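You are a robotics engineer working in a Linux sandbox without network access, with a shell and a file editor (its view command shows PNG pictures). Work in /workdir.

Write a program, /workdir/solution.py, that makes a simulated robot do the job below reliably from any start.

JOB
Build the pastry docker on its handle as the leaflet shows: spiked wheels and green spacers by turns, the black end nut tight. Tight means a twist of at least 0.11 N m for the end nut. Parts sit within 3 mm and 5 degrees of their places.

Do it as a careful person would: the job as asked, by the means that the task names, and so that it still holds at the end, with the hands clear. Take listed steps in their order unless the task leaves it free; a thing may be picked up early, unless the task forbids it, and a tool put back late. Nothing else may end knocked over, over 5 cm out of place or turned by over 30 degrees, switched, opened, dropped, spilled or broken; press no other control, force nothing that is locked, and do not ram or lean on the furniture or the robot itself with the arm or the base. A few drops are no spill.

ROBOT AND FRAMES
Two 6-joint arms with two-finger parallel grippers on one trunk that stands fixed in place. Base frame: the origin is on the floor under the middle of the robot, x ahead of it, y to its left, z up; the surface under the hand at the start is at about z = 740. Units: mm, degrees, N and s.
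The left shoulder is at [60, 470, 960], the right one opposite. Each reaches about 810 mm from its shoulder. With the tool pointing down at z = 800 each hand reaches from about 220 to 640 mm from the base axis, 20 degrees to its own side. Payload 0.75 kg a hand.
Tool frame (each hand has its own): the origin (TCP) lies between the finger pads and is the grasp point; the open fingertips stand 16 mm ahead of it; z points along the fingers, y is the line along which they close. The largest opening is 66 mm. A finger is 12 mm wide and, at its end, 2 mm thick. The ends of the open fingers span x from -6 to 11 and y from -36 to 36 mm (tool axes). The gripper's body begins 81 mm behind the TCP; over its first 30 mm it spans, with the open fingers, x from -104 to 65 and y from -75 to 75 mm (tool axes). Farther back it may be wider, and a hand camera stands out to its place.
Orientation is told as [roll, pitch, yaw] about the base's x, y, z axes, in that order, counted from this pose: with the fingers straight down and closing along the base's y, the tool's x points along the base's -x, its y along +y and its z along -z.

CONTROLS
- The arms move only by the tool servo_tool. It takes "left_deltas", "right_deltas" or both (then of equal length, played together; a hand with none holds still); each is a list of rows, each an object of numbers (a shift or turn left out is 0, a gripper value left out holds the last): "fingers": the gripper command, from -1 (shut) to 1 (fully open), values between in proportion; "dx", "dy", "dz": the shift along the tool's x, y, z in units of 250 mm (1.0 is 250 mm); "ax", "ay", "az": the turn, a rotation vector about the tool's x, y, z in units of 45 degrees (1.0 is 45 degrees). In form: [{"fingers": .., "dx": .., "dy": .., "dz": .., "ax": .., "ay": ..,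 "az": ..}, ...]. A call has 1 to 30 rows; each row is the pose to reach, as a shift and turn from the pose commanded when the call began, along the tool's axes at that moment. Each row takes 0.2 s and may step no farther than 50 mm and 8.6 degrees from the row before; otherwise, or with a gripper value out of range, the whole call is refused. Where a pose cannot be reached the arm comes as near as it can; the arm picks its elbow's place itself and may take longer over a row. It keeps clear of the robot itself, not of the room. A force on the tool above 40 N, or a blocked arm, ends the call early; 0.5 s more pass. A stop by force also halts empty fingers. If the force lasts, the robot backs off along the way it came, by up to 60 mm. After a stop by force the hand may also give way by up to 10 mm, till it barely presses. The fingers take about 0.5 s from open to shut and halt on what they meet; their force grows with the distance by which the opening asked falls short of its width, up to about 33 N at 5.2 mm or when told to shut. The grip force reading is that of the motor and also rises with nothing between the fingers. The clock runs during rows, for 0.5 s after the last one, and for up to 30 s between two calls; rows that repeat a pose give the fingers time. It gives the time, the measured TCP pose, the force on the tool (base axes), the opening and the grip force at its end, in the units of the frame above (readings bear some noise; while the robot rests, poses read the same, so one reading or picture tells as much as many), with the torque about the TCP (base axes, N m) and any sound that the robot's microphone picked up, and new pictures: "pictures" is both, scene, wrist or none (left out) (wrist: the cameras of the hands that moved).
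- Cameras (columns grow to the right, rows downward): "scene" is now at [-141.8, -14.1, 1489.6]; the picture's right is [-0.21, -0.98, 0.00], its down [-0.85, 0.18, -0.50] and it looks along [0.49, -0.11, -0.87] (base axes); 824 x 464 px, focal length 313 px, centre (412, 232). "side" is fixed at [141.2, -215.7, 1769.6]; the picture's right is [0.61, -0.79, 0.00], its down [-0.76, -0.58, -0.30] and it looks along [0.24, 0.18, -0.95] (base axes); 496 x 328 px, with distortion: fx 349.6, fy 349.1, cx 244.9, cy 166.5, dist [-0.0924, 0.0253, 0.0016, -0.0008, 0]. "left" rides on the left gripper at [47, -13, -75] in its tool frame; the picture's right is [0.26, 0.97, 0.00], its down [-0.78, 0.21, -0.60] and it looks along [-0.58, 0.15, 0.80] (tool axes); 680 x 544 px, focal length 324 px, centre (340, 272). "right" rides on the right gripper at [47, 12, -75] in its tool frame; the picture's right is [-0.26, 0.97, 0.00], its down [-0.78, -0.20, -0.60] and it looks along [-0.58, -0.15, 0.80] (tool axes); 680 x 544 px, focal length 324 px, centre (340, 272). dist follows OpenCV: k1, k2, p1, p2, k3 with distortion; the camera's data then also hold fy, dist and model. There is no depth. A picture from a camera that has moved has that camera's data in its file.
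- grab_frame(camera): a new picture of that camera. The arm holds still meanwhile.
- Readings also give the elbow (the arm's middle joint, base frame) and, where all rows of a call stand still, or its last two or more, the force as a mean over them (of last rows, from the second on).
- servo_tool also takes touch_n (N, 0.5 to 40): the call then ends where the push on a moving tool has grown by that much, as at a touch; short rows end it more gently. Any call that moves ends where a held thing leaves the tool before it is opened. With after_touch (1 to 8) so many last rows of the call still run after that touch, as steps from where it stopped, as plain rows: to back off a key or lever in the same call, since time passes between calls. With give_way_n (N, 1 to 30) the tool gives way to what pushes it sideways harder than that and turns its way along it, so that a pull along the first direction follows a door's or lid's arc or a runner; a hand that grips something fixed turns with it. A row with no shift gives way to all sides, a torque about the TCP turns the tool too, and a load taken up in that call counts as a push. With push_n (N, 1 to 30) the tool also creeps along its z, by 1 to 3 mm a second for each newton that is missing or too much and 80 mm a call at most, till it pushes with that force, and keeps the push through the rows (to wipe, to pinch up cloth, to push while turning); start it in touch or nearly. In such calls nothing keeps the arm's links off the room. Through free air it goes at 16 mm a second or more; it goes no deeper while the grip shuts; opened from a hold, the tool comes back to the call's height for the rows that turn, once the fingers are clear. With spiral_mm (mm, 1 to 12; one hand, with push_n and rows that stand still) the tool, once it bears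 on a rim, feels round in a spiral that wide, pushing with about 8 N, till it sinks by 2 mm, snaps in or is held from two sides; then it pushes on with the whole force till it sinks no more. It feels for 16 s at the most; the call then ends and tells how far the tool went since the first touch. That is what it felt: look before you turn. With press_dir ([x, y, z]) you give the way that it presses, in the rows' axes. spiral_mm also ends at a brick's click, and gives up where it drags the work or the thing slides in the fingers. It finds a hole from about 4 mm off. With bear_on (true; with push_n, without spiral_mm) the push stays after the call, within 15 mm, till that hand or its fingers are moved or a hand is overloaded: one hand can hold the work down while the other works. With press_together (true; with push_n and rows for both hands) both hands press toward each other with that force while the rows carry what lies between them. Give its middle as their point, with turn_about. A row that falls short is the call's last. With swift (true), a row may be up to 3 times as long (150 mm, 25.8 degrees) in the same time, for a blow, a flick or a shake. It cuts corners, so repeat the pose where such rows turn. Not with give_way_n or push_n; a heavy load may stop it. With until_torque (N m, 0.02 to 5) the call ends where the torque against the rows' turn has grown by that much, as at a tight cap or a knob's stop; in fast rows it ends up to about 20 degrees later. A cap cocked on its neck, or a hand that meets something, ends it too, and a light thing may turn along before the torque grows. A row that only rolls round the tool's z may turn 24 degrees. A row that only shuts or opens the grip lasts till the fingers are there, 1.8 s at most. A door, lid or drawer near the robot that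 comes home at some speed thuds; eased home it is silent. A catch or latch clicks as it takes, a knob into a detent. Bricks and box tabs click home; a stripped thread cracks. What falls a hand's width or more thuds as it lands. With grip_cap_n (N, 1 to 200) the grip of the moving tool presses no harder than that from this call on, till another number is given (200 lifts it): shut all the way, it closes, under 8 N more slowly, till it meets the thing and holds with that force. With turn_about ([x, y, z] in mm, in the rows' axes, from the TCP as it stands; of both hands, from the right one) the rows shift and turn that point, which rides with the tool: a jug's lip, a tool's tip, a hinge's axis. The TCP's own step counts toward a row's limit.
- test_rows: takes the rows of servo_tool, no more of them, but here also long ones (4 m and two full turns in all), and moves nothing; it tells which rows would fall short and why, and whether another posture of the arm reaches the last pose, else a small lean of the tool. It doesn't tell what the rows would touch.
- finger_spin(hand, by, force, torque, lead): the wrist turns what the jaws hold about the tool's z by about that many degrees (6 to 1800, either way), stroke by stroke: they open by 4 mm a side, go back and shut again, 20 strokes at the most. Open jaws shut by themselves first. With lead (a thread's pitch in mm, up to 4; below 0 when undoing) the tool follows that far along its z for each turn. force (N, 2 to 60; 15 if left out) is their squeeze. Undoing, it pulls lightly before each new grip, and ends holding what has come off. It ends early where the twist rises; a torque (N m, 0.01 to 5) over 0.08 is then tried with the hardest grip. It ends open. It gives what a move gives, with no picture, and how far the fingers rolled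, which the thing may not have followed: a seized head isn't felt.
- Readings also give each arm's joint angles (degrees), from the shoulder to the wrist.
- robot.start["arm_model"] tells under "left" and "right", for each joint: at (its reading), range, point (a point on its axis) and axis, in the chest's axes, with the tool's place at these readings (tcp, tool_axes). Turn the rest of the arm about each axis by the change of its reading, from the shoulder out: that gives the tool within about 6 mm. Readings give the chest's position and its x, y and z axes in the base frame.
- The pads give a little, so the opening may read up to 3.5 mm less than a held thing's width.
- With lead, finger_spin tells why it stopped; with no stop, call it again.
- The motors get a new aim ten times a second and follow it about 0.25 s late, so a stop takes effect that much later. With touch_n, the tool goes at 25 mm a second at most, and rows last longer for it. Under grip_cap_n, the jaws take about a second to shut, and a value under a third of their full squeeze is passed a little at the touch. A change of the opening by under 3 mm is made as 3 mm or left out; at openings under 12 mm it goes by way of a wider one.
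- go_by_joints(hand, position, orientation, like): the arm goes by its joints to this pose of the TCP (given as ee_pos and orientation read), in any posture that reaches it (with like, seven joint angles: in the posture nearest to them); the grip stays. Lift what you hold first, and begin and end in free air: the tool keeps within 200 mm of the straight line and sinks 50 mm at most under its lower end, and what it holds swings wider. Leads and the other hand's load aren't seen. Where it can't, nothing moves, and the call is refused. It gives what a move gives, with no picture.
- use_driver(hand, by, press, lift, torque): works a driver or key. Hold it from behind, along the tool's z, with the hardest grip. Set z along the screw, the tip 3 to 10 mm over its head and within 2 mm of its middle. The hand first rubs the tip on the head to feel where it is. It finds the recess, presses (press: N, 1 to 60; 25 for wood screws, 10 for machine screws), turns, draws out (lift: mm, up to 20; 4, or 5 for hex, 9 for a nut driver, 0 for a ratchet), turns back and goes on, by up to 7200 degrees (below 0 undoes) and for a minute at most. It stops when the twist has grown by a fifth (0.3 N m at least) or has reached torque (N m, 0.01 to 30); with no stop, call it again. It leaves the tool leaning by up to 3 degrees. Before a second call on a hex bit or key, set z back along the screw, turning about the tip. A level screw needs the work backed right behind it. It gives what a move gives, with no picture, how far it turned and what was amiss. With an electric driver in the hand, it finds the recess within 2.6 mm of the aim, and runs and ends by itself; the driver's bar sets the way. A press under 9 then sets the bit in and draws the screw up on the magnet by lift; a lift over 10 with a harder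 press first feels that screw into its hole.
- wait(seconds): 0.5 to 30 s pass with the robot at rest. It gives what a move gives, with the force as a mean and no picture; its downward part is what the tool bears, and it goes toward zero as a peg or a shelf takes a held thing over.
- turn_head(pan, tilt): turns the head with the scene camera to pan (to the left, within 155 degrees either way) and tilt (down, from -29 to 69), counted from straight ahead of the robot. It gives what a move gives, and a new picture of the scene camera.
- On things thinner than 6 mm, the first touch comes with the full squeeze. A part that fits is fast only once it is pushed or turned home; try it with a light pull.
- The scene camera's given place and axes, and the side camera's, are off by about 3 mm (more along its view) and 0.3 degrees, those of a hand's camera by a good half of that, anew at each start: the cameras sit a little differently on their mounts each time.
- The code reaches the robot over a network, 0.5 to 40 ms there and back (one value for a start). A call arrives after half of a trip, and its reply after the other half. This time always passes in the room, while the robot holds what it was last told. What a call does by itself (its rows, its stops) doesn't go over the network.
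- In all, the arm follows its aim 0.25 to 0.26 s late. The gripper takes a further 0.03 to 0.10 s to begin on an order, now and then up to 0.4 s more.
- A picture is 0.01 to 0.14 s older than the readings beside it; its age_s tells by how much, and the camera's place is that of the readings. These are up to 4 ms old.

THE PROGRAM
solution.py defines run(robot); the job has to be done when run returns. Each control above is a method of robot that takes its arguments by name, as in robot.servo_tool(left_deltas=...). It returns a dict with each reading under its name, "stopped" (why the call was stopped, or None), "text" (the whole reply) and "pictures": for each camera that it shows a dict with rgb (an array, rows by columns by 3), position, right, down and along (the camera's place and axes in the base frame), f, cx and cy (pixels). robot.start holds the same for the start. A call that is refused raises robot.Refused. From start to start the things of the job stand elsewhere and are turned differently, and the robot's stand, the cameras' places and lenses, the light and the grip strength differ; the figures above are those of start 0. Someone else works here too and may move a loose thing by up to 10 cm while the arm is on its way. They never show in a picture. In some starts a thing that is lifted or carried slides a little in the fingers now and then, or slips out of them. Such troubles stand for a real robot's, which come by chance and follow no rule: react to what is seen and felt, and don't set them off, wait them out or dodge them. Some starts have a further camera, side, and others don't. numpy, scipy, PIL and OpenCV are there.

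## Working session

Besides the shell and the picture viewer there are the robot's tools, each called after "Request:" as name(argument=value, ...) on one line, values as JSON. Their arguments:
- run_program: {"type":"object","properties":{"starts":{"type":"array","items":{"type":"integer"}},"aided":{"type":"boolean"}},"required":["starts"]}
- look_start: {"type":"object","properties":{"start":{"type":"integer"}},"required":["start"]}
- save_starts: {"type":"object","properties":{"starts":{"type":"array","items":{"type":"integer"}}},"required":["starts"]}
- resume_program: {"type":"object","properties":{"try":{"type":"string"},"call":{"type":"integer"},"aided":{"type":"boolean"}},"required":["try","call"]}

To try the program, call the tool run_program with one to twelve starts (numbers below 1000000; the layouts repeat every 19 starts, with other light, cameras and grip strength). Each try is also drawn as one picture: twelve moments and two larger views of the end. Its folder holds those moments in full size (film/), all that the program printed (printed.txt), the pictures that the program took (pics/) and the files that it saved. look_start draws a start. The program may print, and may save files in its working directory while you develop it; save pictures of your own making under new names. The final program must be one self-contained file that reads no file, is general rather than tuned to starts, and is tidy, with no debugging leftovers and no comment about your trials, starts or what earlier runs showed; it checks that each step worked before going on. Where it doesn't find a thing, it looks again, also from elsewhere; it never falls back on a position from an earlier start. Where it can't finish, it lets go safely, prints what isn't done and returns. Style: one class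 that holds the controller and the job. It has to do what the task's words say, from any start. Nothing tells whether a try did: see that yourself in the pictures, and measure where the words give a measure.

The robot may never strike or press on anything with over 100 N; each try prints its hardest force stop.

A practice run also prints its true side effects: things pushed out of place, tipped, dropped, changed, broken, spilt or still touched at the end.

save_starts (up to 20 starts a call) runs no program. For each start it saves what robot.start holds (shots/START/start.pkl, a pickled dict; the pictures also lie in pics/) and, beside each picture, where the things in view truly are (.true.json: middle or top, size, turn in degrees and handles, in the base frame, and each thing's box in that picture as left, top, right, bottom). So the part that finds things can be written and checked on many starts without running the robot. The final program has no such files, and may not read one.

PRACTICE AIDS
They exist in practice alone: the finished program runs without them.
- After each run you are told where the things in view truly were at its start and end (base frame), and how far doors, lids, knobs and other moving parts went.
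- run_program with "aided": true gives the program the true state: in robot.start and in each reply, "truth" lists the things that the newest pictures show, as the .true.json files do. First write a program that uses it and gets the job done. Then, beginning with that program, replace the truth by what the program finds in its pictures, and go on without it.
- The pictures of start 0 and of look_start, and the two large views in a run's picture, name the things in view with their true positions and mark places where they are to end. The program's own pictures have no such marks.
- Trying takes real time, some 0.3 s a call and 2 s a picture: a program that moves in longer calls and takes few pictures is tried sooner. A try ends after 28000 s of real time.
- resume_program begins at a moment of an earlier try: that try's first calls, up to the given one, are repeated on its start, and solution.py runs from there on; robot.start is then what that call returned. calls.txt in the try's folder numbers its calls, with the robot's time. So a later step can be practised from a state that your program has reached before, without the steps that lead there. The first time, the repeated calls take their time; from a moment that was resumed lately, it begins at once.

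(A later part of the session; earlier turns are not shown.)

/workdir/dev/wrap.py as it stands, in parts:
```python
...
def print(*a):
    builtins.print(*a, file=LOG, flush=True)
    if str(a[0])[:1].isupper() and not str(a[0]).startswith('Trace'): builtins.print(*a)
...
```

```bash
cd /workdir && sed -n 760,1100p solution.py
```

```text
        table = self.table_image(view, hidden)
        finds = self.level(arm, view, self.fit_parts(view, table, hidden))
        self.match(finds)
        while finds:
            update = self.update_map(arm, view, [(find.part.slots, find.fit, find.floor) for find in finds])
            worst = finds[int(np.argmax(update.misfits))]
            if max(update.misfits) < 25:
                self.adopt(arm, view, update)
                for find, frame in zip(finds, update.poses):
                    self.note_sighting(find, view, frame)
                break
            if worst.part.seen:
                worst.part.seen, worst.part.eye = 0, None
                self.loosen(worst.part.slots, worst.place, 60.0)
            else:
                finds = [find for find in finds if find is not worst]
                self.drop_part(worst.part)
        clear = cv2.erode(table.seen.astype(np.uint8), np.ones((61, 61), np.uint8), borderValue=0)
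        for part in self.parts:
            i, j = np.round(self.place_of(part) - table.points[0, 0])[:2].astype(int)
            in_view = 0 <= i < clear.shape[0] and 0 <= j < clear.shape[1] and clear[i, j]
            if in_view and not any(find.part is part for find in finds):
                part.seen = min(part.seen, 2) - 1
                if part.seen <= 0:
                    self.drop_part(part)
        return [find.part for find in finds]

    def see_cradle(self, arm, view, hidden):
        """Fits the cradle's four brass studs, then its base, and corrects the map. Tells whether that worked."""
        slots, blur, yaws = [12, 13, 14], 10, (0,)
        if not self.cradle_found:
            rough, blur, yaws = self.spot_cradle(view, hidden), 32, (-6, -4, -2, 0, 2, 4, 6)
            if rough is None:
                return False
            self.loosen(slots, rough, 60.0)
        guesses = [nudged(self.cradle(), turn=(0, 0, yaw)) for yaw in yaws]
        studs = self.best_fit(view, STUDS, guesses, self.shifts_round(view, guesses[0][:3, 3], blur), "bright", hidden,
                              (8, 8, 8, 1.5, 1.5, 3))
        if (not studs or studs.support < 0.8
                or self.shown_share(view, carry(studs.pose, np.vstack(STUDS)), hidden) < 0.7):
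            return False
        hidden = hidden | self.cover(view, [carry(studs.pose, body) for body in CRADLE[1:] + self.handle_bodies()], 5)
        base = self.fit(view, CRADLE[:1], studs.pose, "not_blue", hidden, (1, 1, 2, 1, 1, 1), (3, 2, 2))
        fits = [studs, base] if base and base.support > 0.7 else [studs]
        update = self.update_map(arm, view, [(slots, found, (0.2, 0.2, 0.4, 0.2, 0.2, 0.1)) for found in fits])
        if max(update.misfits) > 40:
            return False
        self.adopt(arm, view, update)
        self.cradle_found = True
        return True

    def see_tip(self, arm, view):
        """Finds the axle's tip, which has some play, from above: an even disc inside the shaft's shoulder.

        Tells whether it is plain to see, or at least where the last picture had it."""
        face, shoulder, inside = (carry(self.cradle(), lathe(profile)) for profile in (
            [(2.0, AXLE_TIP)], [(3.95, SHOULDER)], [(0.7, AXLE_TIP), (1.4, AXLE_TIP)]))
        shifts = box(np.arange(-7, 7.1, 0.2), np.arange(-7, 7.1, 0.2), (0,))
        nothing = np.zeros(view.rgb.shape[:2], bool)
        pixels = self.project(view, inside[::4] + shifts[:, None])[0] - 0.5
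        grey = cv2.remap(view.shades["bright"], pixels.astype(np.float32), None, cv2.INTER_LINEAR)
        even = 1 / (1 + (grey.std(axis=1) / (grey.mean(axis=1) + 10) / 0.08) ** 2)
        disc = np.maximum(*(self.edge_score(view, [face], shifts, shade, nothing) for shade in ("bright", "dark")))
        score = even * (disc + self.edge_score(view, [shoulder], shifts, "any", nothing)) / 2
        if score.max() < 0.35:
            return False
        former, self.tip = self.tip, shifts[score.argmax()]
        return score.max() > 0.55 or np.linalg.norm(self.tip - former) < 1.5

    def see_between_fingers(self, arm, view, name, guess):
        """The pose of a part that is between the fingers, where it may have slid from a guessed pose, or None."""
        kind, hidden, axes = KINDS[name], self.hand_cover(arm, view, with_part=False), view.tool[:3, :3]
        across = np.arange(-0.8, 0.9, 0.4) if arm.held else np.arange(-4, 4.1, 0.5)
        shifts = box(np.arange(-6, 6.1, 0.4), across, (-2, 0, 2, 4)) @ axes.T
        turns = box((0,), (-9, 0, 9), (-3, 0, 3)) @ axes.T if name == "wheel" else [(0, 0, 0)]
        found = self.best_fit(view, kind.bodies, [nudged(guess, turn=turn) for turn in turns], shifts, "any", hidden,
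                              (1.5, 1.5, 1.5, kind.lean, kind.lean, 3))
        return found.pose if found and found.support > 0.6 else None

    def see_held(self, arm, view):
        """Measures how the held part sits in the fingers. Tells whether that worked."""
        seen = self.see_between_fingers(arm, view, arm.held.kind, view.tool @ arm.held.grip)
        if seen is not None:
            arm.held.grip = inverse(view.tool) @ seen
        return seen is not None

    def see_on_axle(self, arm, view, name, height):
        """Where a part of a kind lies that is round the axle at about a height, or None where there is none."""
        place, kind = self.on_axle(height), KINDS[name]
        shaft = carry(self.cradle(), lathe([(5, height + kind.height), (6, AXLE_TIP)])) + self.tip
        guesses = [pose(place, rotation((0, 0, yaw))) for yaw in range(0, 30 if name == "wheel" else 1, 3)]
        shifts = box(np.arange(-4, 4.1, 0.5), np.arange(-4, 4.1, 0.5), (-1.5, 0, 1.5))
        shade, within = ("any", (6, 6, 4)) if name == "wheel" else (kind.shade, (6, 6, 8))
        found = self.best_fit(view, kind.bodies, guesses, shifts, shade,
                              self.hand_cover(arm, view) | self.cover(view, [shaft]), (3, 3, 3, 1.5, 1.5, 3))
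        fits = found and found.support > 0.64 and (np.abs(found.pose[:3, 3] - place) < within).all()
        return found.pose[:3, 3] if fits else None

    def snap(self, arm):
        picture = self.robot.grab_frame(camera=arm.hand)["pictures"][arm.hand]
        if arm.mount is arm.given_mount and arm.fingers == 1:
            self.calibrate_camera(arm, picture)
        return self.make_view(arm, picture)

    def look(self, arm):
        """Takes a picture with a hand's camera and brings the map up to date with it."""
        view = self.snap(arm)
        travel = np.abs(view.motors - arm.last_look)
        drift = np.full(len(self.state), 0.5 ** 2)
        drift[:15] = 0
        drift[arm.errors] = 0.03 ** 2 + (0.02 * np.minimum(travel, 40)) ** 2 + (0.01 * np.linalg.norm(travel[:5])) ** 2
        self.covariance += np.diag(drift)
        arm.last_look = view.motors
        hand = self.hand_cover(arm, view)
        view.parts = self.see_parts(arm, view, hand | self.cradle_cover(view, CRADLE[1:] + self.handle_bodies()))
        view.shows_cradle = not arm.held and self.see_cradle(arm, view, hand)
        return view

    # ------------------------------------------------------------ planning

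    def clearance(self, arm, tool, opening, besides=None, stack_top=None):
        """How far the hand, its load and the forearm stay from all things but one part."""
        fingers = np.vstack([(body[:, None] * share + body * (1 - share)).reshape(-1, 3)
                             for body in finger_bodies(opening) for share in (0.1, 0.26, 0.42)])
        load = carry(arm.held.grip, drum(arm.held.kind)) if arm.held else np.zeros((0, 3))
        wrist = carry(tool, arm.wrist)
        forearm = np.linspace(wrist, (wrist + arm.shoulder) / 2, 12) - (0, 0, 40)
        points = np.vstack([carry(tool, np.vstack([HAND * (1, -arm.side, 1), fingers, load])), forearm])
        gaps = [gap_to_box(points, DECK), points[:len(HAND), 2].min() - TABLE]
        gaps += [gap_to_post((points - self.place_of(part)) @ part.axes, KINDS[part.kind].radius,
                             KINDS[part.kind].height) for part in self.parts if part is not besides]
        if self.cradle_found:
            local = carry(inverse(self.cradle()), points)
            gaps += [gap_to_box(local, body) for body in CRADLE + HANDLE]
            gaps.append(gap_to_post(local, KINDS["wheel"].radius, stack_top or self.stack_top()))
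            foot = max(LEAFLET_FOOT, carry(inverse(self.cradle()), tool[:3, 3])[0] + 45)
            gaps.append((foot + LEAFLET_LEAN * local[:, 2] - local[:, 0]).min())
        return min(gaps)

    @staticmethod
    def grasp_pose(name, place, yaw, pitch):
        """The tool's pose with the fingertips on either side of a part, just over its underside."""
        axes = tool_axes(yaw, pitch)
        height = place[2] + 1.0 - (box((-0.4, 9.4), (0,), (FINGERTIP,)) @ axes[2]).min()
        across = KINDS[name].seat - 0.06 * pitch
        along = (place[2] + 5 - height - across * axes[2, 0]) / axes[2, 2]
        return pose((*(place - axes @ (across, 0, along))[:2], height), axes)

    def aim_grasp(self, grasp):
        """Fits a grasp to its part. An upright pad spans two of a wheel's spikes; a leaning one takes one squarely."""
        part = grasp.part
        if part.kind == "wheel":
            spike = heading(part.axes[:, 0]) + (0 if grasp.pitch else 15)
            grasp.yaw += (spike - grasp.yaw + 15) % 30 - 15
        grasp.slant = abs(tool_axes(grasp.yaw)[:, 1] @ part.axes[:, 2]) * KINDS[part.kind].radius
        place = self.place_of(part) + 5 * part.axes[:, 2] - (0, 0, 5 + np.clip(part.lift, 0, grasp.slant + 2))
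        grasp.tool = self.grasp_pose(part.kind, place, grasp.yaw, grasp.pitch)
        grasp.lookout = nudged(grasp.tool, (0, 0, HOVER + 0.6 * min(grasp.pitch, 0)))

    def grasp_cost(self, arm, name, tool, besides=None, stack_top=None):
        """What a cramped or stretched grasp costs; endless where it cannot be done."""
        stretch = np.linalg.norm(carry(tool, arm.wrist) - arm.shoulder)
        room = self.clearance(arm, tool, KINDS[name].opening, besides, stack_top) if stretch < REACH else 0
        if room < 3 or any(self.motors_for(arm, nudged(tool, (0, 0, up))) is None for up in (0, HOVER)):
            return np.inf
        return 5 * max(0, 14 - room) + max(0, stretch - REACH + 20)

    def grasp_options(self, part, step, former):
        """Ways to take a part, about a step apart in yaw and half of that in pitch, the most natural first."""
        options, leans = [], np.arange(8, 46, step // 2)
        for arm in self.arms.values():
            for pitch in (0, *leans, *-leans):
                for yaw in range(-180, 180, 30 if part.kind == "wheel" else step):
                    direct = arm.hand == "right" and not pitch and not part.propped
                    option = Record(part=part, arm=arm, yaw=yaw, pitch=pitch, direct=direct)
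                    self.aim_grasp(option)
                    option.cost = (0 if direct else 35) + 0.8 * abs(pitch) + 0.15 * abs(option.yaw) + 8 * option.slant
                    if former and self.same_grasp(option, former):
                        option.cost -= 20
                    options.append(option)
        return sorted(options, key=lambda option: option.cost)

    def plan_grasp(self, part, former=None, stack_top=None):
        """The cheapest way to take a part, or None. Only a part held level in the right hand goes on to the axle."""
        best = Record(cost=np.inf)
        for step in (15, 5):
            for option in self.grasp_options(part, step, former):
                if option.cost >= best.cost:
                    break
                option.cost += self.grasp_cost(option.arm, part.kind, option.tool, part, stack_top)
                best = min(best, option, key=lambda option: option.cost)
            if best.cost < AWKWARD:
                break
        return best if np.isfinite(best.cost) else None

    @staticmethod
    def same_grasp(grasp, other):
        return grasp.arm is other.arm and grasp.pitch == other.pitch and abs(grasp.yaw - other.yaw) < 10

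    def plan_relay(self, arm, yaw, pitch):
        """Where, and at what yaw, to set a held part down so that the right hand can take it upright."""
        name, best = arm.held.kind, Record(cost=np.inf)
        options = [Record(place=place, yaw=turned, cost=np.linalg.norm(place - self.tool(arm)[:3, 3]) / 20 + cost)
                   for place in box(np.arange(262, 480, 15), np.arange(-330, 40, 15), (TABLE,))
                   for turned, cost in ((yaw, 0), (0, 10), (-45 * arm.side, 10))]
        for option in sorted(options, key=lambda option: option.cost):
            if option.cost >= best.cost:
                break
            option.cost += self.grasp_cost(arm, name, self.grasp_pose(name, option.place, option.yaw, pitch))
            if option.cost < best.cost:
                option.cost += self.grasp_cost(self.arms["right"], name, self.grasp_pose(name, option.place, 0, 0),
                                               stack_top=SHOULDER)
            best = min(best, option, key=lambda option: option.cost)
        if not np.isfinite(best.cost):
            raise Setback(f"there is no free place to set a {name} down")
        return best.place, best.yaw

    def overhead(self, arm, tool):
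        """The pose above this one at the height of travel, drawn in where the arm is too short."""
        raised = nudged(tool, (0, 0, max(0.0, TRAVEL_HEIGHT - tool[2, 3])))
        wrist = carry(raised, arm.wrist) - arm.shoulder
        span = np.sqrt((REACH - 6) ** 2 - wrist[2] ** 2)
        return nudged(raised, -wrist * (1, 1, 0) * max(0.0, 1 - span / np.linalg.norm(wrist[:2])))

    def travel(self, arm, goal):
        """Takes the tool to a pose: directly where the way is clear, else over the top of everything."""
        ends = [self.motors_for(arm, tool) for tool in (goal, self.overhead(arm, goal))]
        if ends[0] is None or ends[1] is None:
            raise Setback(f"the {arm.hand} arm cannot reach that far")
        path = self.sweep(arm, arm.motors, ends[0], 25)
        gaps = [self.clearance(arm, self.tool(arm, motors), arm.opening) for motors in [arm.motors] + path]
        if min(gaps) < min(12, gaps[0] - 1, gaps[-1] - 1) or min(gaps) < 3:
            path = self.line(arm, arm.motors, self.overhead(arm, self.tool(arm)), 25)
            path += self.sweep(arm, path[-1], ends[1], 30)
            path += self.line(arm, path[-1], goal, 25)
        self.follow(arm, path, settle=1)

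    def park(self, arm):
        """Takes a hand to its own side, out of the way."""
        parked = pose((270, 340 * arm.side, 980), tool_axes(0))
        if np.linalg.norm(difference(self.tool(arm), parked)[:3]) > 40:
            self.slide(arm, self.overhead(arm, self.tool(arm)), 25)
            self.travel(arm, parked)

    def make_room(self, arm):
        self.park(self.arms["left" if arm.hand == "right" else "right"])

    # ------------------------------------------------------------ fetching a part

    def survey(self, hand, places):
        """Looks the table over from a few places."""
        arm = self.arms[hand]
        self.make_room(arm)
        for x, y, z, yaw, pitch in places:
            goal = pose((x, y, z), tool_axes(yaw, pitch))
            if self.motors_for(arm, goal) is not None:
                self.travel(arm, goal)
                self.look(arm)

    def choose(self, name, most_doubts):
        """The best grasp of any part of a kind, or None.

        A part that lies on another, or that the growing stack would block, comes first."""
        best = (np.inf, None)
        for part in self.parts:
            place = self.place_of(part)
            doubts = sum(kind == name and np.linalg.norm(place - where) < 25 for kind, where in self.doubts)
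            local = carry(inverse(self.cradle()), place)
            of_the_kit = self.near_cradle(place) and (local[0] < LEAFLET_FOOT - 20 or part.solid)
            grasp = part.kind == name and doubts <= most_doubts and of_the_kit and self.plan_grasp(part)
            if grasp:
                later = self.plan_grasp(part, stack_top=SHOULDER) if np.linalg.norm(local) < 140 else grasp
                urgency = 3 * (later.cost - grasp.cost) if later else 300
                cost = grasp.cost - urgency - 80 * part.propped + 30 * doubts + 100 / (1 + part.seen) ** 2
                best = min(best, (cost, grasp), key=lambda option: option[0])
        return best[1]

    def find(self, name):
        """A grasp of a part of a kind, if need be after looking the table over again."""
        grasp = self.choose(name, 1)
        for places in (SURVEY, SECOND_SURVEY):
            for hand in reversed(HANDS) if name == "wheel" else HANDS:
                if not grasp:
                    self.survey(hand, places[hand])
                    grasp = self.choose(name, 1 if places is SURVEY and hand == "right" else ATTEMPTS)
        if not grasp:
            raise Setback(f"no {name} was found within reach")
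        return grasp

    def look_at(self, arm, part):
        if not any(other is part for other in self.look(arm).parts):
            self.drop_part(part)
            raise Setback(f"the {part.kind} is not where it was seen")

    def hover(self, grasp):
        """Brings a hand over a part and plans the grasp anew from what it sees there."""
        for _ in range(4):
            self.make_room(grasp.arm)
            self.travel(grasp.arm, grasp.lookout)
            self.look_at(grasp.arm, grasp.part)
            former, grasp = grasp, self.plan_grasp(grasp.part, grasp)
            if not grasp:
                break
            if self.same_grasp(grasp, former) and np.linalg.norm(difference(grasp.tool, former.tool)[:3]) < 15:
                return grasp
        raise Setback(f"there is no way to take the {former.part.kind}")

    def land(self, arm, goal, within):
        """Brings the tool to a pose at the table without bearing down on it. Tells whether it got down."""
        self.slide(arm, goal, 6)
        if self.tool(arm)[2, 3] < goal[2, 3] + 6:
            self.place_exactly(arm, goal, (within, 1.0), tries=2)
        short = self.tool(arm)[2, 3] - goal[2, 3]
        if short > 1.0:
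            self.follow(arm, [arm.motors])
        if short < 3.5:
            self.place_exactly(arm, nudged(goal, (0, 0, max(short, 0.0))), (within, 1.2), tries=4)
        return short < 3.5

    def pick(self, grasp):
        """Takes a part off the table, looking at it twice on the way. Returns the grasp that holds it."""
        part, kind = grasp.part, KINDS[grasp.part.kind]
        self.doubts.append((part.kind, self.place_of(part)))
        grasp = self.hover(grasp)
        arm, close = grasp.arm, (0, 0, kind.height + 14)
        if abs(arm.opening - kind.opening) > 3:
            self.set_fingers(arm, kind.opening)
        self.slide(arm, nudged(grasp.tool, close), settle=1)
        self.look_at(arm, part)
        self.aim_grasp(grasp)
        if self.clearance(arm, grasp.tool, kind.opening, part) < 1:
            raise Setback(f"there is no room to take the {part.kind}")
        self.place_exactly(arm, nudged(grasp.tool, close), (2.5, 6))
        if not self.land(arm, grasp.tool, kind.play):
            raise Setback(f"the fingers do not get down beside the {part.kind}")
        self.take_hold(arm, part.kind, pose(self.place_of(part), part.axes))
        self.drop_part(part)
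        self.doubts.pop()
        self.slide(arm, nudged(grasp.tool, (0, 0, 35)), 10, settle=1)
        self.see_held(arm, self.snap(arm))
        return grasp
```

```bash
cd /workdir && sed -n 1100,1369p solution.py
```

```text
        return grasp

    def take_hold(self, arm, name, where):
        grip = inverse(self.tool(arm)) @ where
        self.set_fingers(arm, 0)
        if abs(arm.opening + 1.5 - 2 * KINDS[name].radius) > 4:
            raise Setback(f"the fingers did not close on the {name}")
        arm.held = Record(kind=name, grip=nudged(grip, (0, -grip[1, 3], 0)))

    def let_go(self, arm, opening):
        arm.held = None
        self.set_fingers(arm, opening)

    def set_down(self, arm):
        """Sets the held part down where the right hand can take it upright."""
        name = arm.held.kind
        pitch = np.degrees(np.arcsin(self.tool(arm)[2, 0]))
        for _ in range(4):
            place, yaw = self.plan_relay(arm, self.yaw_of(arm), pitch)
            axes = tool_axes(yaw, pitch)
            self.travel(arm, pose(place + (0, 0, 35) - axes @ arm.held.grip[:3, 3], axes))
            self.see_held(arm, self.look(arm))
            if self.clearance(arm, self.grasp_pose(name, place, yaw, pitch), KINDS[name].opening) > 1:
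                break
        goal = pose(place - axes @ arm.held.grip[:3, 3], axes)
        self.land(arm, goal, 6)
        self.let_go(arm, KINDS[name].opening)
        self.add_part(name, place).solid = True
        self.slide(arm, nudged(goal, (0, 0, HOVER)), settle=1)
        self.look(arm)

    def fetch(self, name):
        """Gets a part of a kind into the upright right hand."""
        for _ in range(3):
            grasp = self.pick(self.find(name))
            if grasp.direct:
                return
            self.set_down(grasp.arm)
        raise Setback(f"the right hand cannot take the {name} upright")

    # ------------------------------------------------------------ at the axle

    def yaw_of(self, arm):
        return heading(self.tool(arm)[:3, 1] @ rotation((0, 0, 90)))

    def height_of_held(self, arm):
        return (self.tool(arm) @ arm.held.grip)[2, 3] - TABLE

    def on_axle(self, height):
        """The point of the axle's line at a height over the table."""
        return carry(self.cradle(), (0, 0, height)) + self.tip * min(1.0, height / AXLE_TIP)

    def over_axle(self, arm, height, yaw=None):
        """The right hand's pose that has the held part, or one that it might hold, round the axle."""
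        grip = arm.held.grip[:3, 3] if arm.held else (4, 0, FINGERTIP + 1)
        axes = tool_axes(self.state[14] + 15 if yaw is None else yaw)
        return pose(self.on_axle(height) - axes @ grip, axes)

    def go_to_axle(self, arm, goal):
        """Brings the hand to the axle, and with the posture the joint errors that were measured there."""
        self.make_room(arm)
        self.offered |= bool(arm.held)
        self.travel(arm, goal)
        self.state[arm.errors], self.state[12:15] = self.state_at_axle[arm.errors], self.state_at_axle[12:15]

    def measure_axle(self):
        """Looks the table over, then measures the cradle from the posture in which the right hand works at it."""
        arm = self.arms["right"]
        for hand in reversed(HANDS):
            self.survey(hand, SURVEY[hand])
        for place in CRADLE_SURVEY:
            if not self.cradle_found:
                self.survey("right", [place])
        if not self.cradle_found:
            raise Setback("the handle's cradle was not found")
        shown = []
        for height in (50, 24, 8):
            self.travel(arm, self.over_axle(arm, AXLE_TIP + height))
            shown.append(self.look(arm).shows_cradle)
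        if not any(shown[1:]):
            self.cradle_found = False
            raise Setback("the handle's cradle is not where it was seen")
        self.state_at_axle = self.state[:15].copy()

    def beside_tip(self, arm, yaw, aside):
        """The pose from which the camera looks straight down on the tip, past the held part."""
        axes = self.over_axle(arm, AXLE_TIP, yaw)[:3, :3]
        return pose(self.on_axle(AXLE_TIP + 7) - axes @ (*aside, arm.held.grip[2, 3]), axes)

    def meet_tip(self, arm, yaw, within, depth, attempt):
        """Lines the held part up with the tip by sight and lowers it that far past the tip's end."""
        for aside in np.roll(ASIDES, -attempt, axis=0):
            self.place_exactly(arm, self.beside_tip(arm, yaw, aside), (3, 3))
            view = self.snap(arm)
            if self.see_held(arm, view) and self.see_tip(arm, view):
                break
        else:
            raise Setback(f"the {arm.held.kind} and the axle's tip cannot be made out")
        goal = self.over_axle(arm, AXLE_TIP + 3.5, yaw)
        goal = nudged(goal, difference(self.tool(arm), self.tool(arm, self.dip(arm, 3.5)))[:3] * (1, 1, 0))
        self.slide(arm, nudged(goal, (0, 0, 1.5)), 12)
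        self.place_exactly(arm, goal, (within, 1.5), tries=12)
        self.follow(arm, [self.dip(arm, self.height_of_held(arm) - AXLE_TIP + depth)])

    def thread(self, arm):
        """Lowers the held part along the axle on to the stack and lets go of it."""
        self.go_to_axle(arm, self.beside_tip(arm, None, ASIDES[0]))
        low = max(self.stack_top() + 2, LOWEST_RELEASE)
        for attempt in range(4):
            self.meet_tip(arm, None, 1.1, 7, attempt)
            if self.height_of_held(arm) < AXLE_TIP - 3.5:
                self.slide(arm, self.over_axle(arm, low), 9)
                if self.height_of_held(arm) < low + 4:
                    self.let_go(arm, FULL_OPENING)
                    self.slide(arm, self.over_axle(arm, AXLE_TIP + 10))
                    return
            self.slide(arm, self.over_axle(arm, AXLE_TIP + 9), 12)
        raise Setback(f"the {arm.held.kind} does not go on the axle")

    def is_on_axle(self, arm, name):
        """Looks whether a part of a kind has come to lie on top of the stack."""
        height = AXLE_TIP + (20 if name == "nut" else 10)
        if np.linalg.norm(difference(self.tool(arm), self.over_axle(arm, height))) > 15:
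            self.go_to_axle(arm, self.over_axle(arm, height))
        for yaw in (15, -15):
            self.place_exactly(arm, self.over_axle(arm, height, self.state[14] + yaw), (12, 6))
            view = self.snap(arm)
            if name == "nut":
                seen = self.nut = self.see_between_fingers(arm, view, name, pose(self.on_axle(NUT_SEAT + 4)))
            else:
                seen = self.see_on_axle(arm, view, name, self.stack_top())
            if seen is not None:
                return True
        return False

    # ------------------------------------------------------------ the nut

    def start_nut(self, arm):
        """Sets the held nut on the tip and gives it a first turn, until its thread has caught."""
        self.go_to_axle(arm, self.over_axle(arm, AXLE_TIP + 16))
        for attempt in range(3):
            self.place_exactly(arm, self.over_axle(arm, AXLE_TIP + 9, self.yaw_of(arm)), (8, 3))
            self.roll(arm, -STROKE, 23)
            self.meet_tip(arm, self.yaw_of(arm), 0.5, 2.3, attempt)
            self.roll(arm, STROKE, 11, until_torque=0.1)
            if self.holds_fast(arm):
                self.nut = self.tool(arm) @ arm.held.grip
                return
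        self.slide(arm, self.over_axle(arm, AXLE_TIP + 12, self.yaw_of(arm)))
        raise Setback("the nut's thread does not catch")

    def height_over_wheel(self, arm):
        """How far the tool is over the top wheel, by sight; not a number where that cannot be made out."""
        view = self.snap(arm)
        wheel = self.see_on_axle(arm, view, "wheel", self.stack_top() - KINDS["wheel"].height)
        return np.nan if wheel is None else carry(inverse(view.tool), wheel)[2]

    def holds_fast(self, arm):
        """Pulls lightly on the nut: unless its thread has caught, the wheels stay behind."""
        height, gap = self.height_of_held(arm), self.height_over_wheel(arm)
        for _ in range(4):
            if self.height_of_held(arm) < height + 2.5:
                self.follow(arm, [self.dip(arm, self.height_of_held(arm) - height - 4)])
        if self.height_over_wheel(arm) > gap + 1.2:
            return False
        self.follow(arm, [self.dip(arm, self.height_of_held(arm) - height)])
        return True

    def regrip_nut(self, arm):
        """Lets go of the nut, turns the wrist back, finds the nut and takes it round its middle."""
        self.let_go(arm, KINDS["nut"].opening)
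        self.roll(arm, -STROKE, 23)
        for _ in range(3):
            seen = self.see_between_fingers(arm, self.snap(arm), "nut", self.nut)
            self.nut = self.nut if seen is None else seen
            axes = tool_axes(self.yaw_of(arm))
            goal = pose(np.r_[self.nut[:2, 3], TABLE + NUT_SEAT] - axes @ (KINDS["nut"].seat, 0, FINGERTIP), axes)
            near = np.linalg.norm(difference(goal, self.tool(arm))[:3]) < 10
            self.place_exactly(arm, goal, (0.9, 1.3))
            if seen is not None and near:
                break
        self.take_hold(arm, "nut", self.nut)

    def try_twist(self, arm, idle):
        """Turns the held nut on in small steps. Returns the twist that it bears over the last two of them."""
        twists = []
        while len(twists) < 2 or len(twists) < 8 and 0.04 < min(twists[-2:]) < TWIST + TWIST_MARGIN:
            self.roll(arm, arm.command[5] + 3, 3)
            twists.append(arm.twist - idle)
        return min(twists[-2:])

    def tighten_nut(self, arm):
        """Runs the nut down stroke by stroke, until it is on its seat and bears the twist."""
        idle = []
        for _ in range(16):
            self.regrip_nut(arm)
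            if self.nut[2, 3] < TABLE + NUT_SEAT + 2:
                self.twist = self.try_twist(arm, np.median(idle) if idle else IDLE_TWIST)
                if self.twist >= TWIST + TWIST_MARGIN:
                    return self.let_go(arm, FULL_OPENING)
            if not self.roll(arm, STROKE, 11, until_torque=0.1):
                idle.append(arm.twist)
            self.nut = pose((self.tool(arm) @ arm.held.grip)[:3, 3])
        raise Setback("the nut does not get tight")

    # ------------------------------------------------------------ the whole job

    def recover(self):
        """Empties the hands and raises them: a part on the axle stays there, any other is set down."""
        for arm in self.arms.values():
            if arm.held and self.nut is None:
                self.slide(arm, self.overhead(arm, self.tool(arm)))
                self.set_down(arm)
            if arm.fingers < -0.9:
                self.let_go(arm, min(FULL_OPENING, max(arm.opening + 20, 36)))
            if self.tool(arm)[2, 3] < TRAVEL_HEIGHT - 10:
                self.slide(arm, self.overhead(arm, self.tool(arm)), settle=1)
            if arm.fingers < 1:
                self.set_fingers(arm, FULL_OPENING)
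            self.look(arm)

    def put_on(self, name):
        """Puts the next part on the axle, unless an earlier attempt has left it there."""
        arm = self.arms["right"]
        if not (self.offered and self.is_on_axle(arm, name)):
            self.fetch(name)
            if name == "nut":
                self.start_nut(arm)
            else:
                self.thread(arm)
                if not self.is_on_axle(arm, name):
                    raise Setback(f"the {name} is not on the stack")
        if name == "nut":
            self.tighten_nut(arm)
        self.stack.append(name)
        self.offered = False

    def persist(self, step, *arguments):
        """Does a step of the job, starting it again after each setback. Tells whether it got done."""
        for attempt in range(ATTEMPTS):
            try:
                if attempt:
                    self.recover()
                step(*arguments)
                return True
            except (Setback, self.robot.Refused) as setback:
                print(f"Setback: {setback}.")
        return False

    def withdraw(self):
        self.recover()
        for arm in self.arms.values():
            self.park(arm)

    def build(self):
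        if self.persist(self.measure_axle):
            for name in ORDER:
                if not self.persist(self.put_on, name):
                    break
        clear = self.persist(self.withdraw)
        if len(self.stack) == len(ORDER):
            print(f"The docker is built; its nut bore a twist of {self.twist:.2f} N m.")
        else:
            print("Not done. Still to be put on or tightened: " + ", ".join(ORDER[len(self.stack):]) + ".")
        if not clear:
            print("Not done: the hands could not be emptied and taken clear.")


def run(robot):
    DockerBuilder(robot).build()
```

```bash
cd /workdir && cat > dev/sheet3.py <<'E'
import sys, cv2, numpy as np, glob, os
rows=[]
for run in sorted(glob.glob('runs/'+sys.argv[1]+'_*')):
    fs=[f for f in sorted(glob.glob(f'{run}/pics/*.png')) if ('_left' in f or '_right' in f) and '/000_' not in f]
    n=[int(os.path.basename(f)[:3]) for f in fs]
    msgs=[l.strip() for l in open(run+'/printed.txt') if l.startswith('Setback')]
    rec=[i for i in range(len(fs)-1) if 'right' in fs[i] and 'left' in fs[i+1] and n[i+1]-n[i]<=4 and n[i]>20]
    rec=[i for i in rec if n[i+1]-n[i]==1 or any('left hand' in m for m in msgs)]
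    print(run,msgs,[n[i] for i in rec])
    for i,m in zip(rec,msgs):
        ims=[]
        for j in (i-2,i-1,i):
            im=cv2.resize(cv2.imread(fs[j]),(300,240),interpolation=cv2.INTER_AREA)
            cv2.putText(im,run[-4:]+' '+os.path.basename(fs[j])[:-4],(4,16),0,0.5,(0,255,255),2)
            if j==i-1: cv2.putText(im,m[9:45],(4,232),0,0.45,(0,255,255),1)
            ims.append(im)
        rows.append(np.hstack(ims+[np.zeros((240,10,3),np.uint8)]))
if len(rows)%2: rows.append(np.zeros_like(rows[0]))
cv2.imwrite(sys.argv[2],np.vstack([np.hstack(rows[i:i+2]) for i in range(0,len(rows),2)]))
E
python dev/sheet3.py 030 /tmp/s030.png; python dev/sheet3.py 031 /tmp/s031.png
```

```text
runs/030_start1000 ['Setback: the wheel is not where it was seen.'] [421]
runs/030_start1001 [] [360]
runs/030_start1002 [] [355]
runs/030_start1003 ['Setback: the spacer is not where it was seen.'] [206, 360]
runs/030_start1004 ['Setback: the spacer is not where it was seen.'] [53, 382]
runs/030_start1005 ['Setback: the wheel is not where it was seen.'] [386]
runs/030_start1006 ['Setback: the wheel is not where it was seen.'] [393]
runs/030_start1007 [] [396]
runs/030_start1008 ['Setback: the wheel is not where it was seen.'] [398]
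runs/030_start1009 ['Setback: the wheel is not where it was seen.'] [33, 385]
runs/030_start1010 ['Setback: the wheel is not where it was seen.', 'Setback: the wheel is not where it was seen.'] [166, 172, 405]
runs/030_start1011 ['Setback: the wheel is not where it was seen.'] [180, 380]
runs/031_start1012 [] [362]
runs/031_start1013 [] [400]
runs/031_start1014 [] [381]
runs/031_start1015 ['Setback: the fingers did not close on the spacer.', 'Setback: the spacer is not where it was seen.'] [114, 255, 416]
runs/031_start1016 ['Setback: the wheel slipped out of the left hand.'] [391]
runs/031_start1017 ['Setback: the wheel is not where it was seen.', 'Setback: the wheel slipped out of the left hand.', 'Setback: the fingers do not get down beside the wheel.', 'Setback: the fingers do not get down beside the wheel.'] [84, 195, 281, 311, 328, 484]
runs/031_start1018 [] [372]
runs/031_start1019 [] [432]
runs/031_start1020 [] [363]
runs/031_start1021 [] [365]
runs/031_start1022 [] [367]
runs/031_start1023 ['Setback: the wheel slipped out of the right hand.'] [216, 406]
```

View /tmp/s030.png

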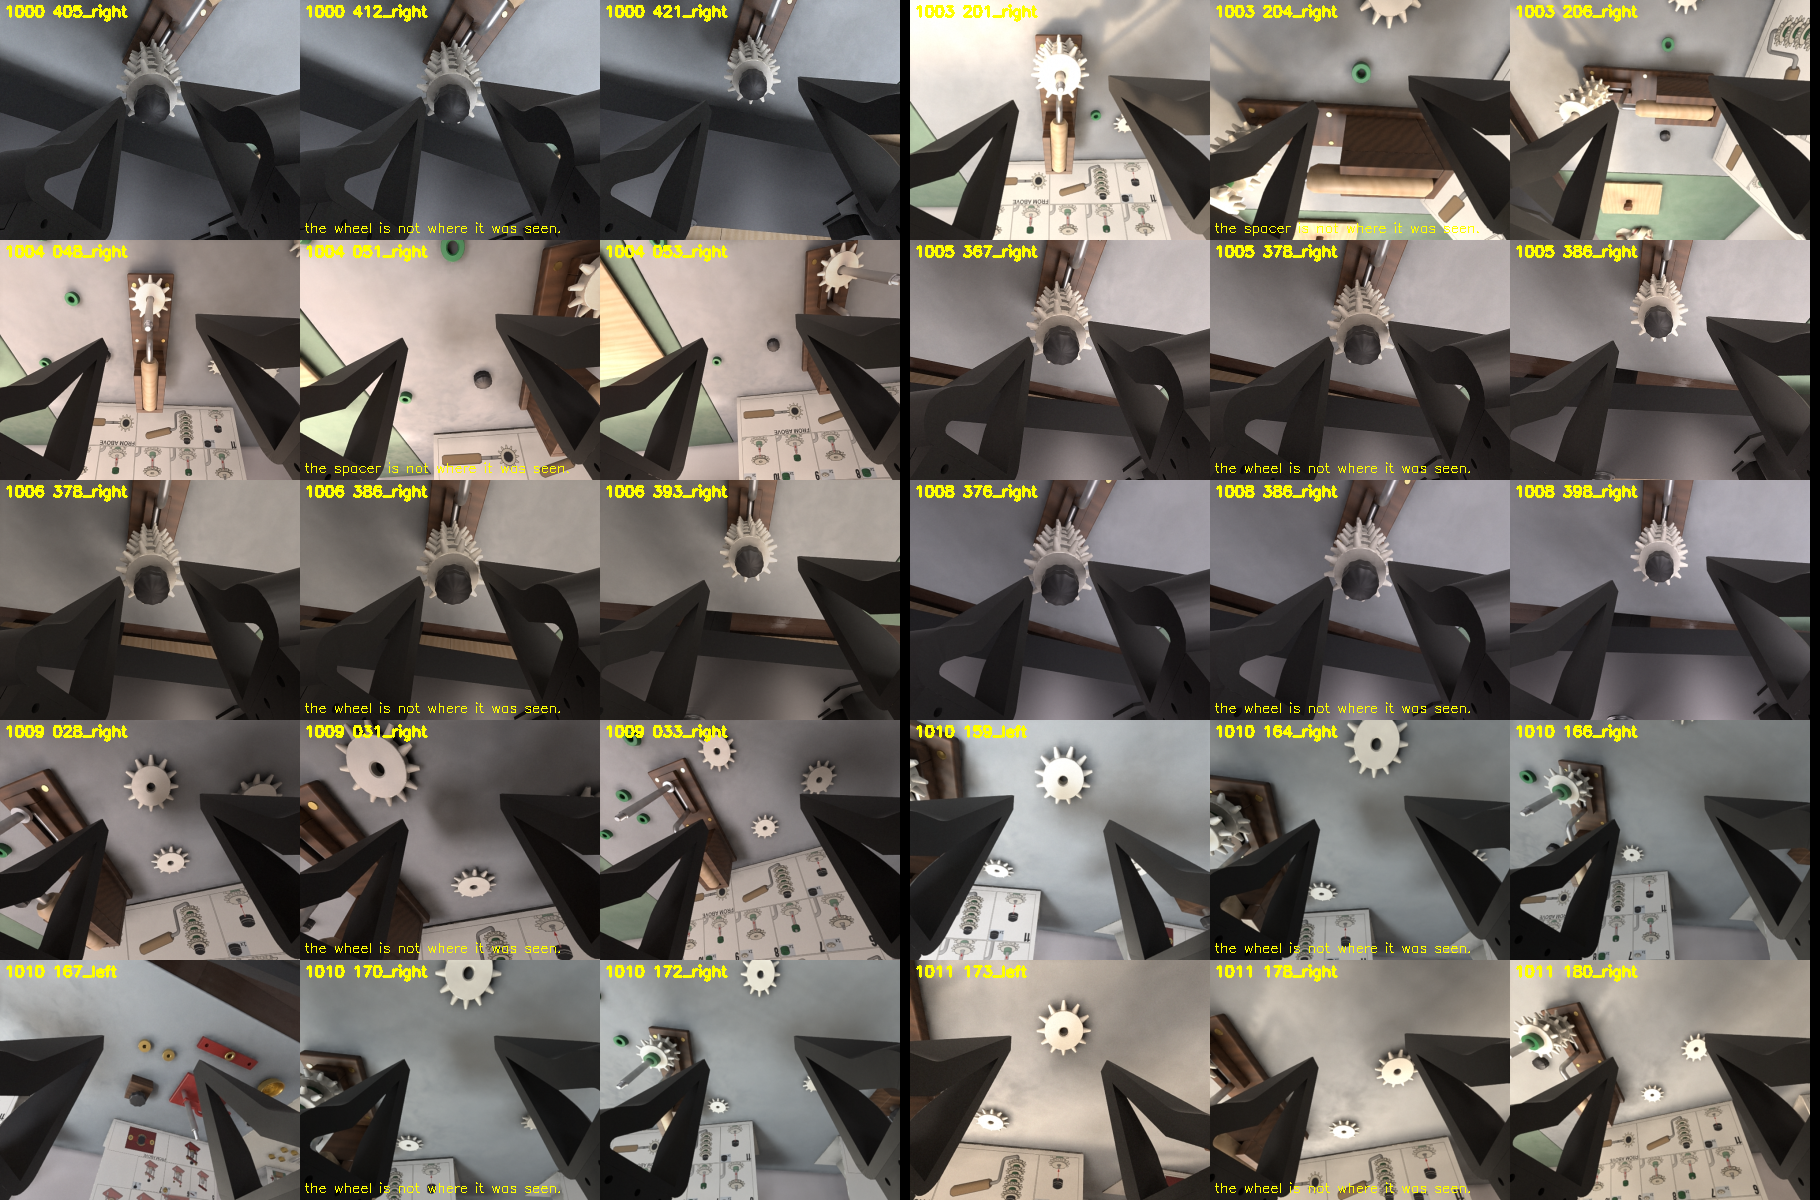

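View /tmp/s031.png

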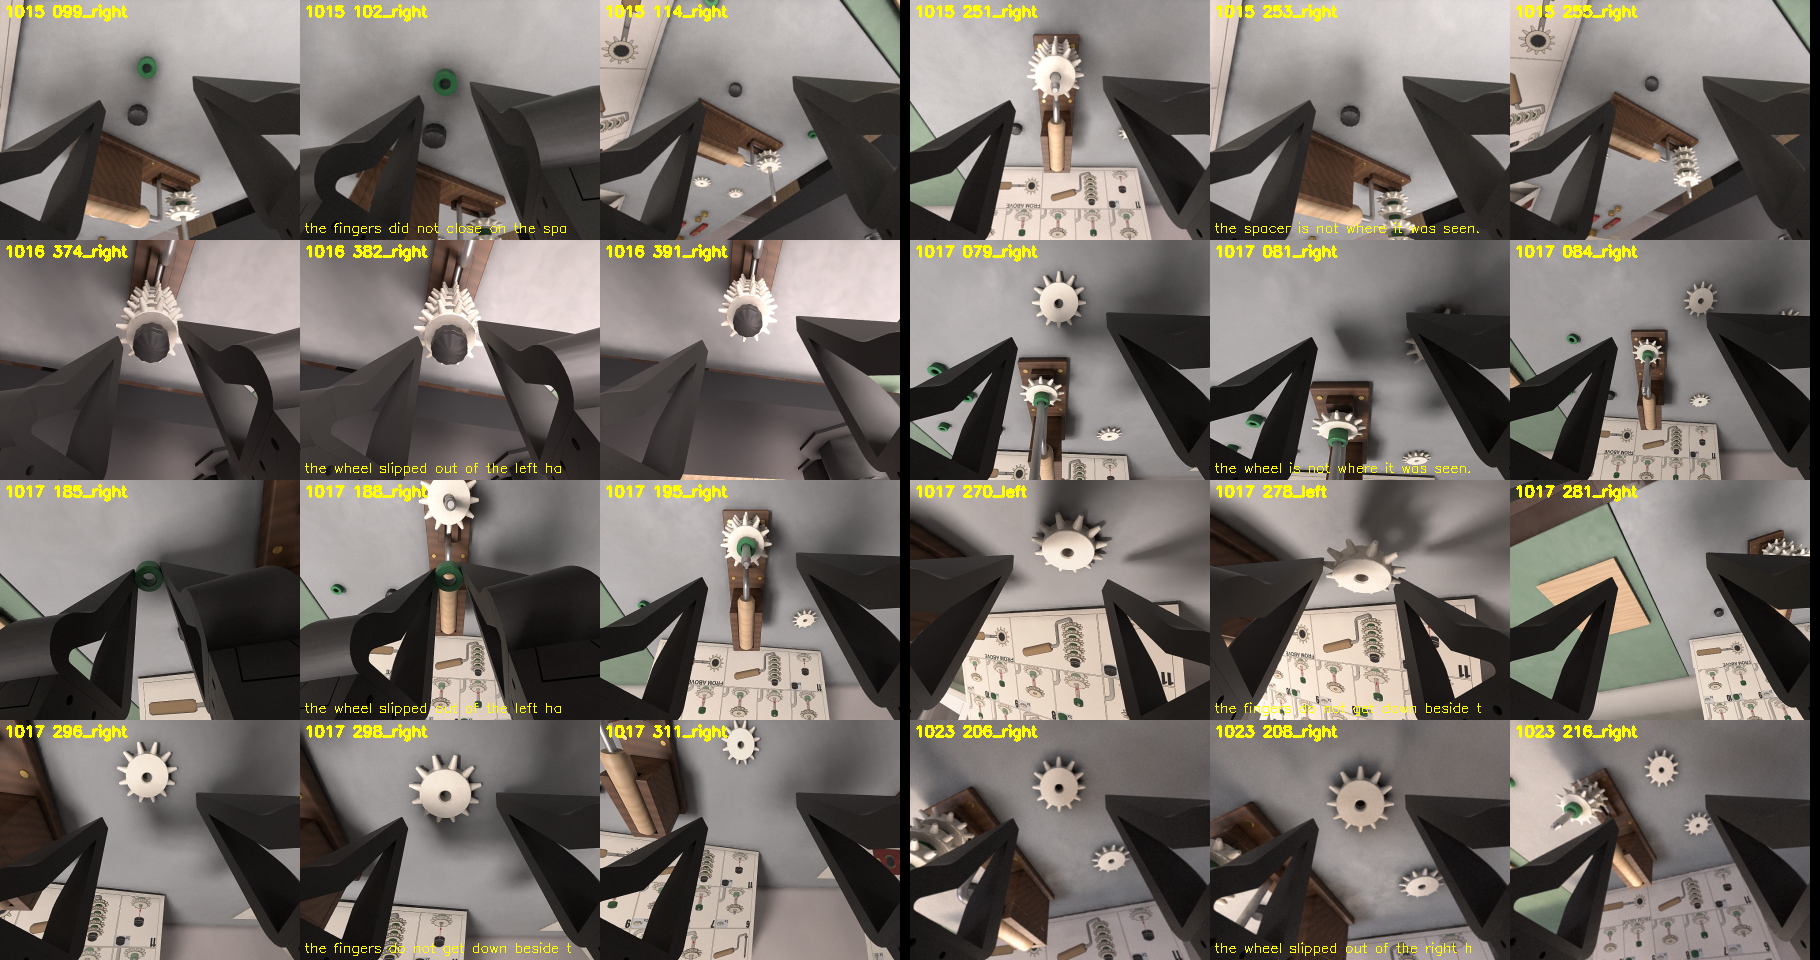

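```bash
cd /workdir && cat > dev/sheet4.py <<'E'
import sys, cv2, numpy as np, glob, os
rows=[]
for run in ['030_start1000','030_start1005','030_start1006','030_start1008','031_start1016']:
    fs=[f for f in sorted(glob.glob(f'runs/{run}/pics/*.png')) if ('_left' in f or '_right' in f) and '/000_' not in f]
    rec=[i for i in range(1,len(fs)-1) if 'right' in fs[i] and 'left' in fs[i+1] and 'left' in fs[i-1]]
    print(run,[os.path.basename(fs[i]) for i in rec])
    for i in rec:
        ims=[]
        for j in (i-2,i-1,i+1,i+2):
            im=cv2.resize(cv2.imread(fs[j]),(340,272),interpolation=cv2.INTER_AREA)
            cv2.putText(im,run[-4:]+' '+os.path.basename(fs[j])[:-4],(4,16),0,0.5,(0,255,255),2); ims.append(im)
        rows.append(np.hstack(ims))
cv2.imwrite('/tmp/s4.png',np.vstack(rows))
E
python dev/sheet4.py; cmp solution.py runs/031_start1012/solution.py && cmp solution.py runs/030_start1000/solution.py && echo same_file; grep -nE "open\(|pickle|truth|imread|imwrite|np\.load|sleep" solution.py; grep -h "twist of" runs/03[01]_*/printed.txt | sort | uniq -c
```

```text
030_start1000 ['160_right.png']
030_start1005 ['126_right.png']
030_start1006 ['141_right.png']
030_start1008 ['146_right.png']
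031_start1016 ['198_right.png']
same_file
      4 The docker is built; its nut bore a twist of 0.17 N m.
      4 The docker is built; its nut bore a twist of 0.18 N m.
      1 The docker is built; its nut bore a twist of 0.19 N m.
      2 The docker is built; its nut bore a twist of 0.20 N m.
      1 The docker is built; its nut bore a twist of 0.21 N m.
      1 The docker is built; its nut bore a twist of 0.22 N m.
      4 The docker is built; its nut bore a twist of 0.23 N m.
      1 The docker is built; its nut bore a twist of 0.24 N m.
      3 The docker is built; its nut bore a twist of 0.29 N m.
      1 The docker is built; its nut bore a twist of 0.31 N m.
      2 The docker is built; its nut bore a twist of 0.32 N m.
```

View /tmp/s4.png

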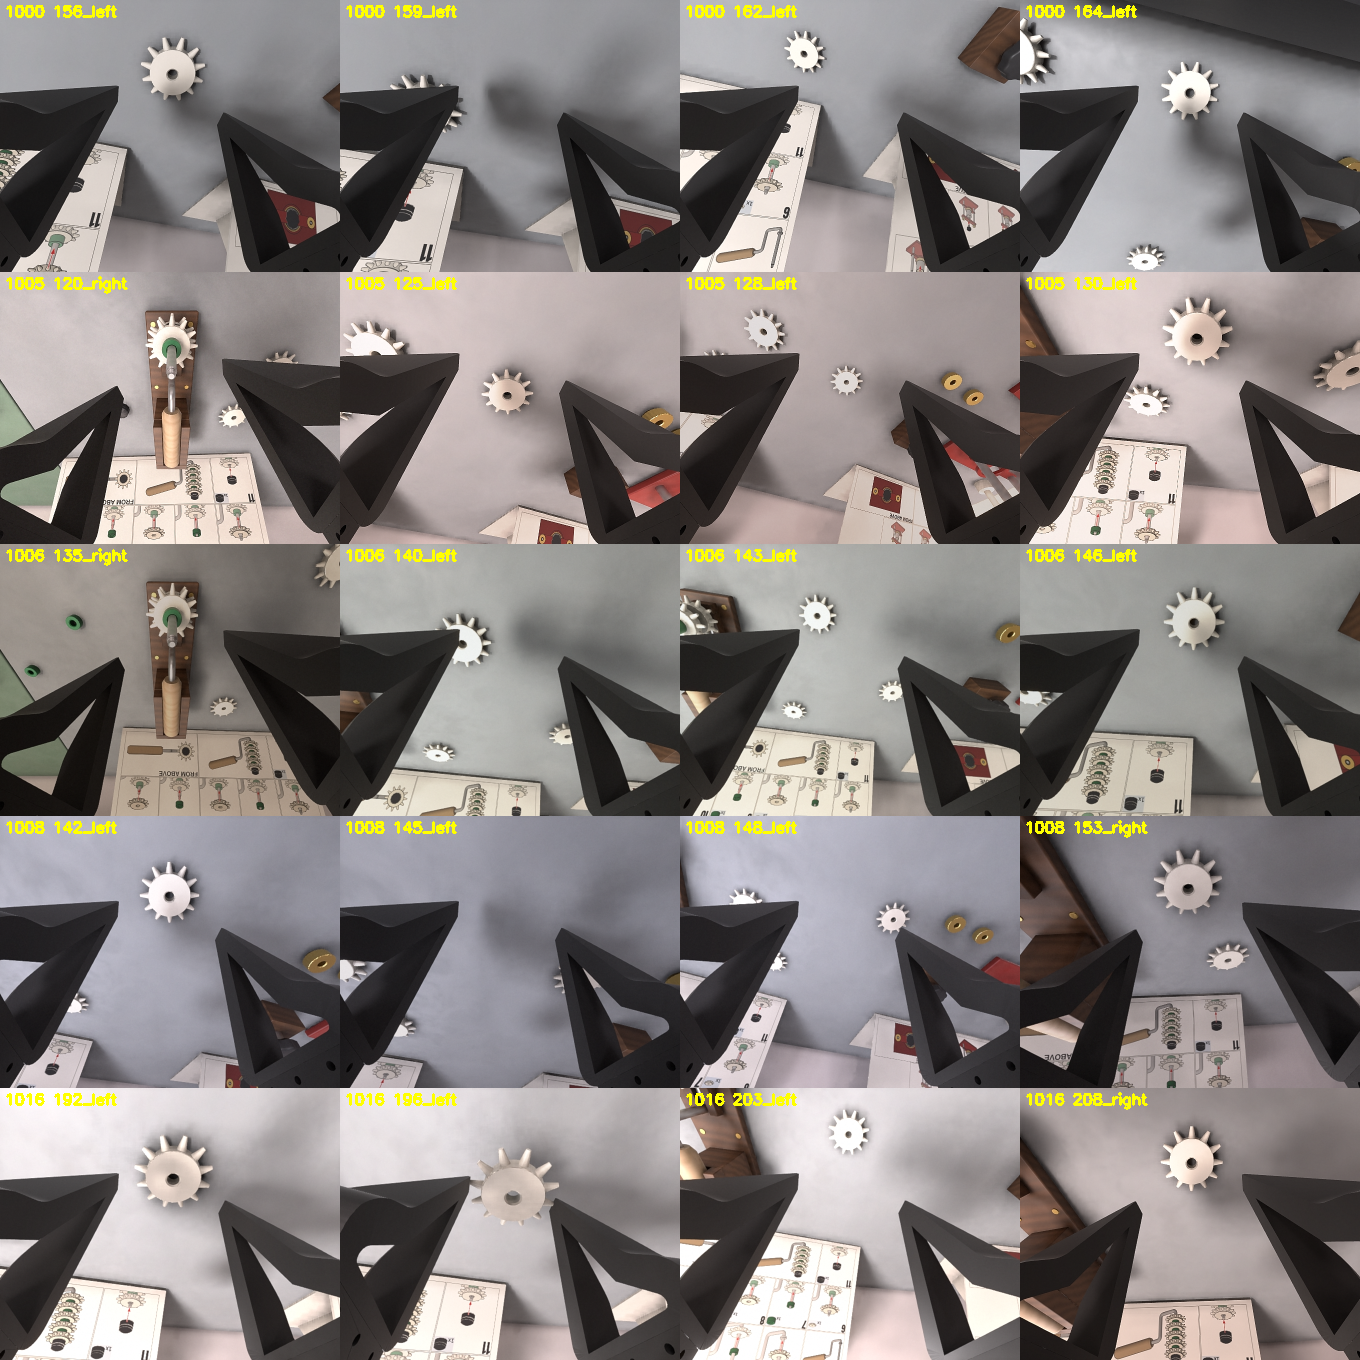

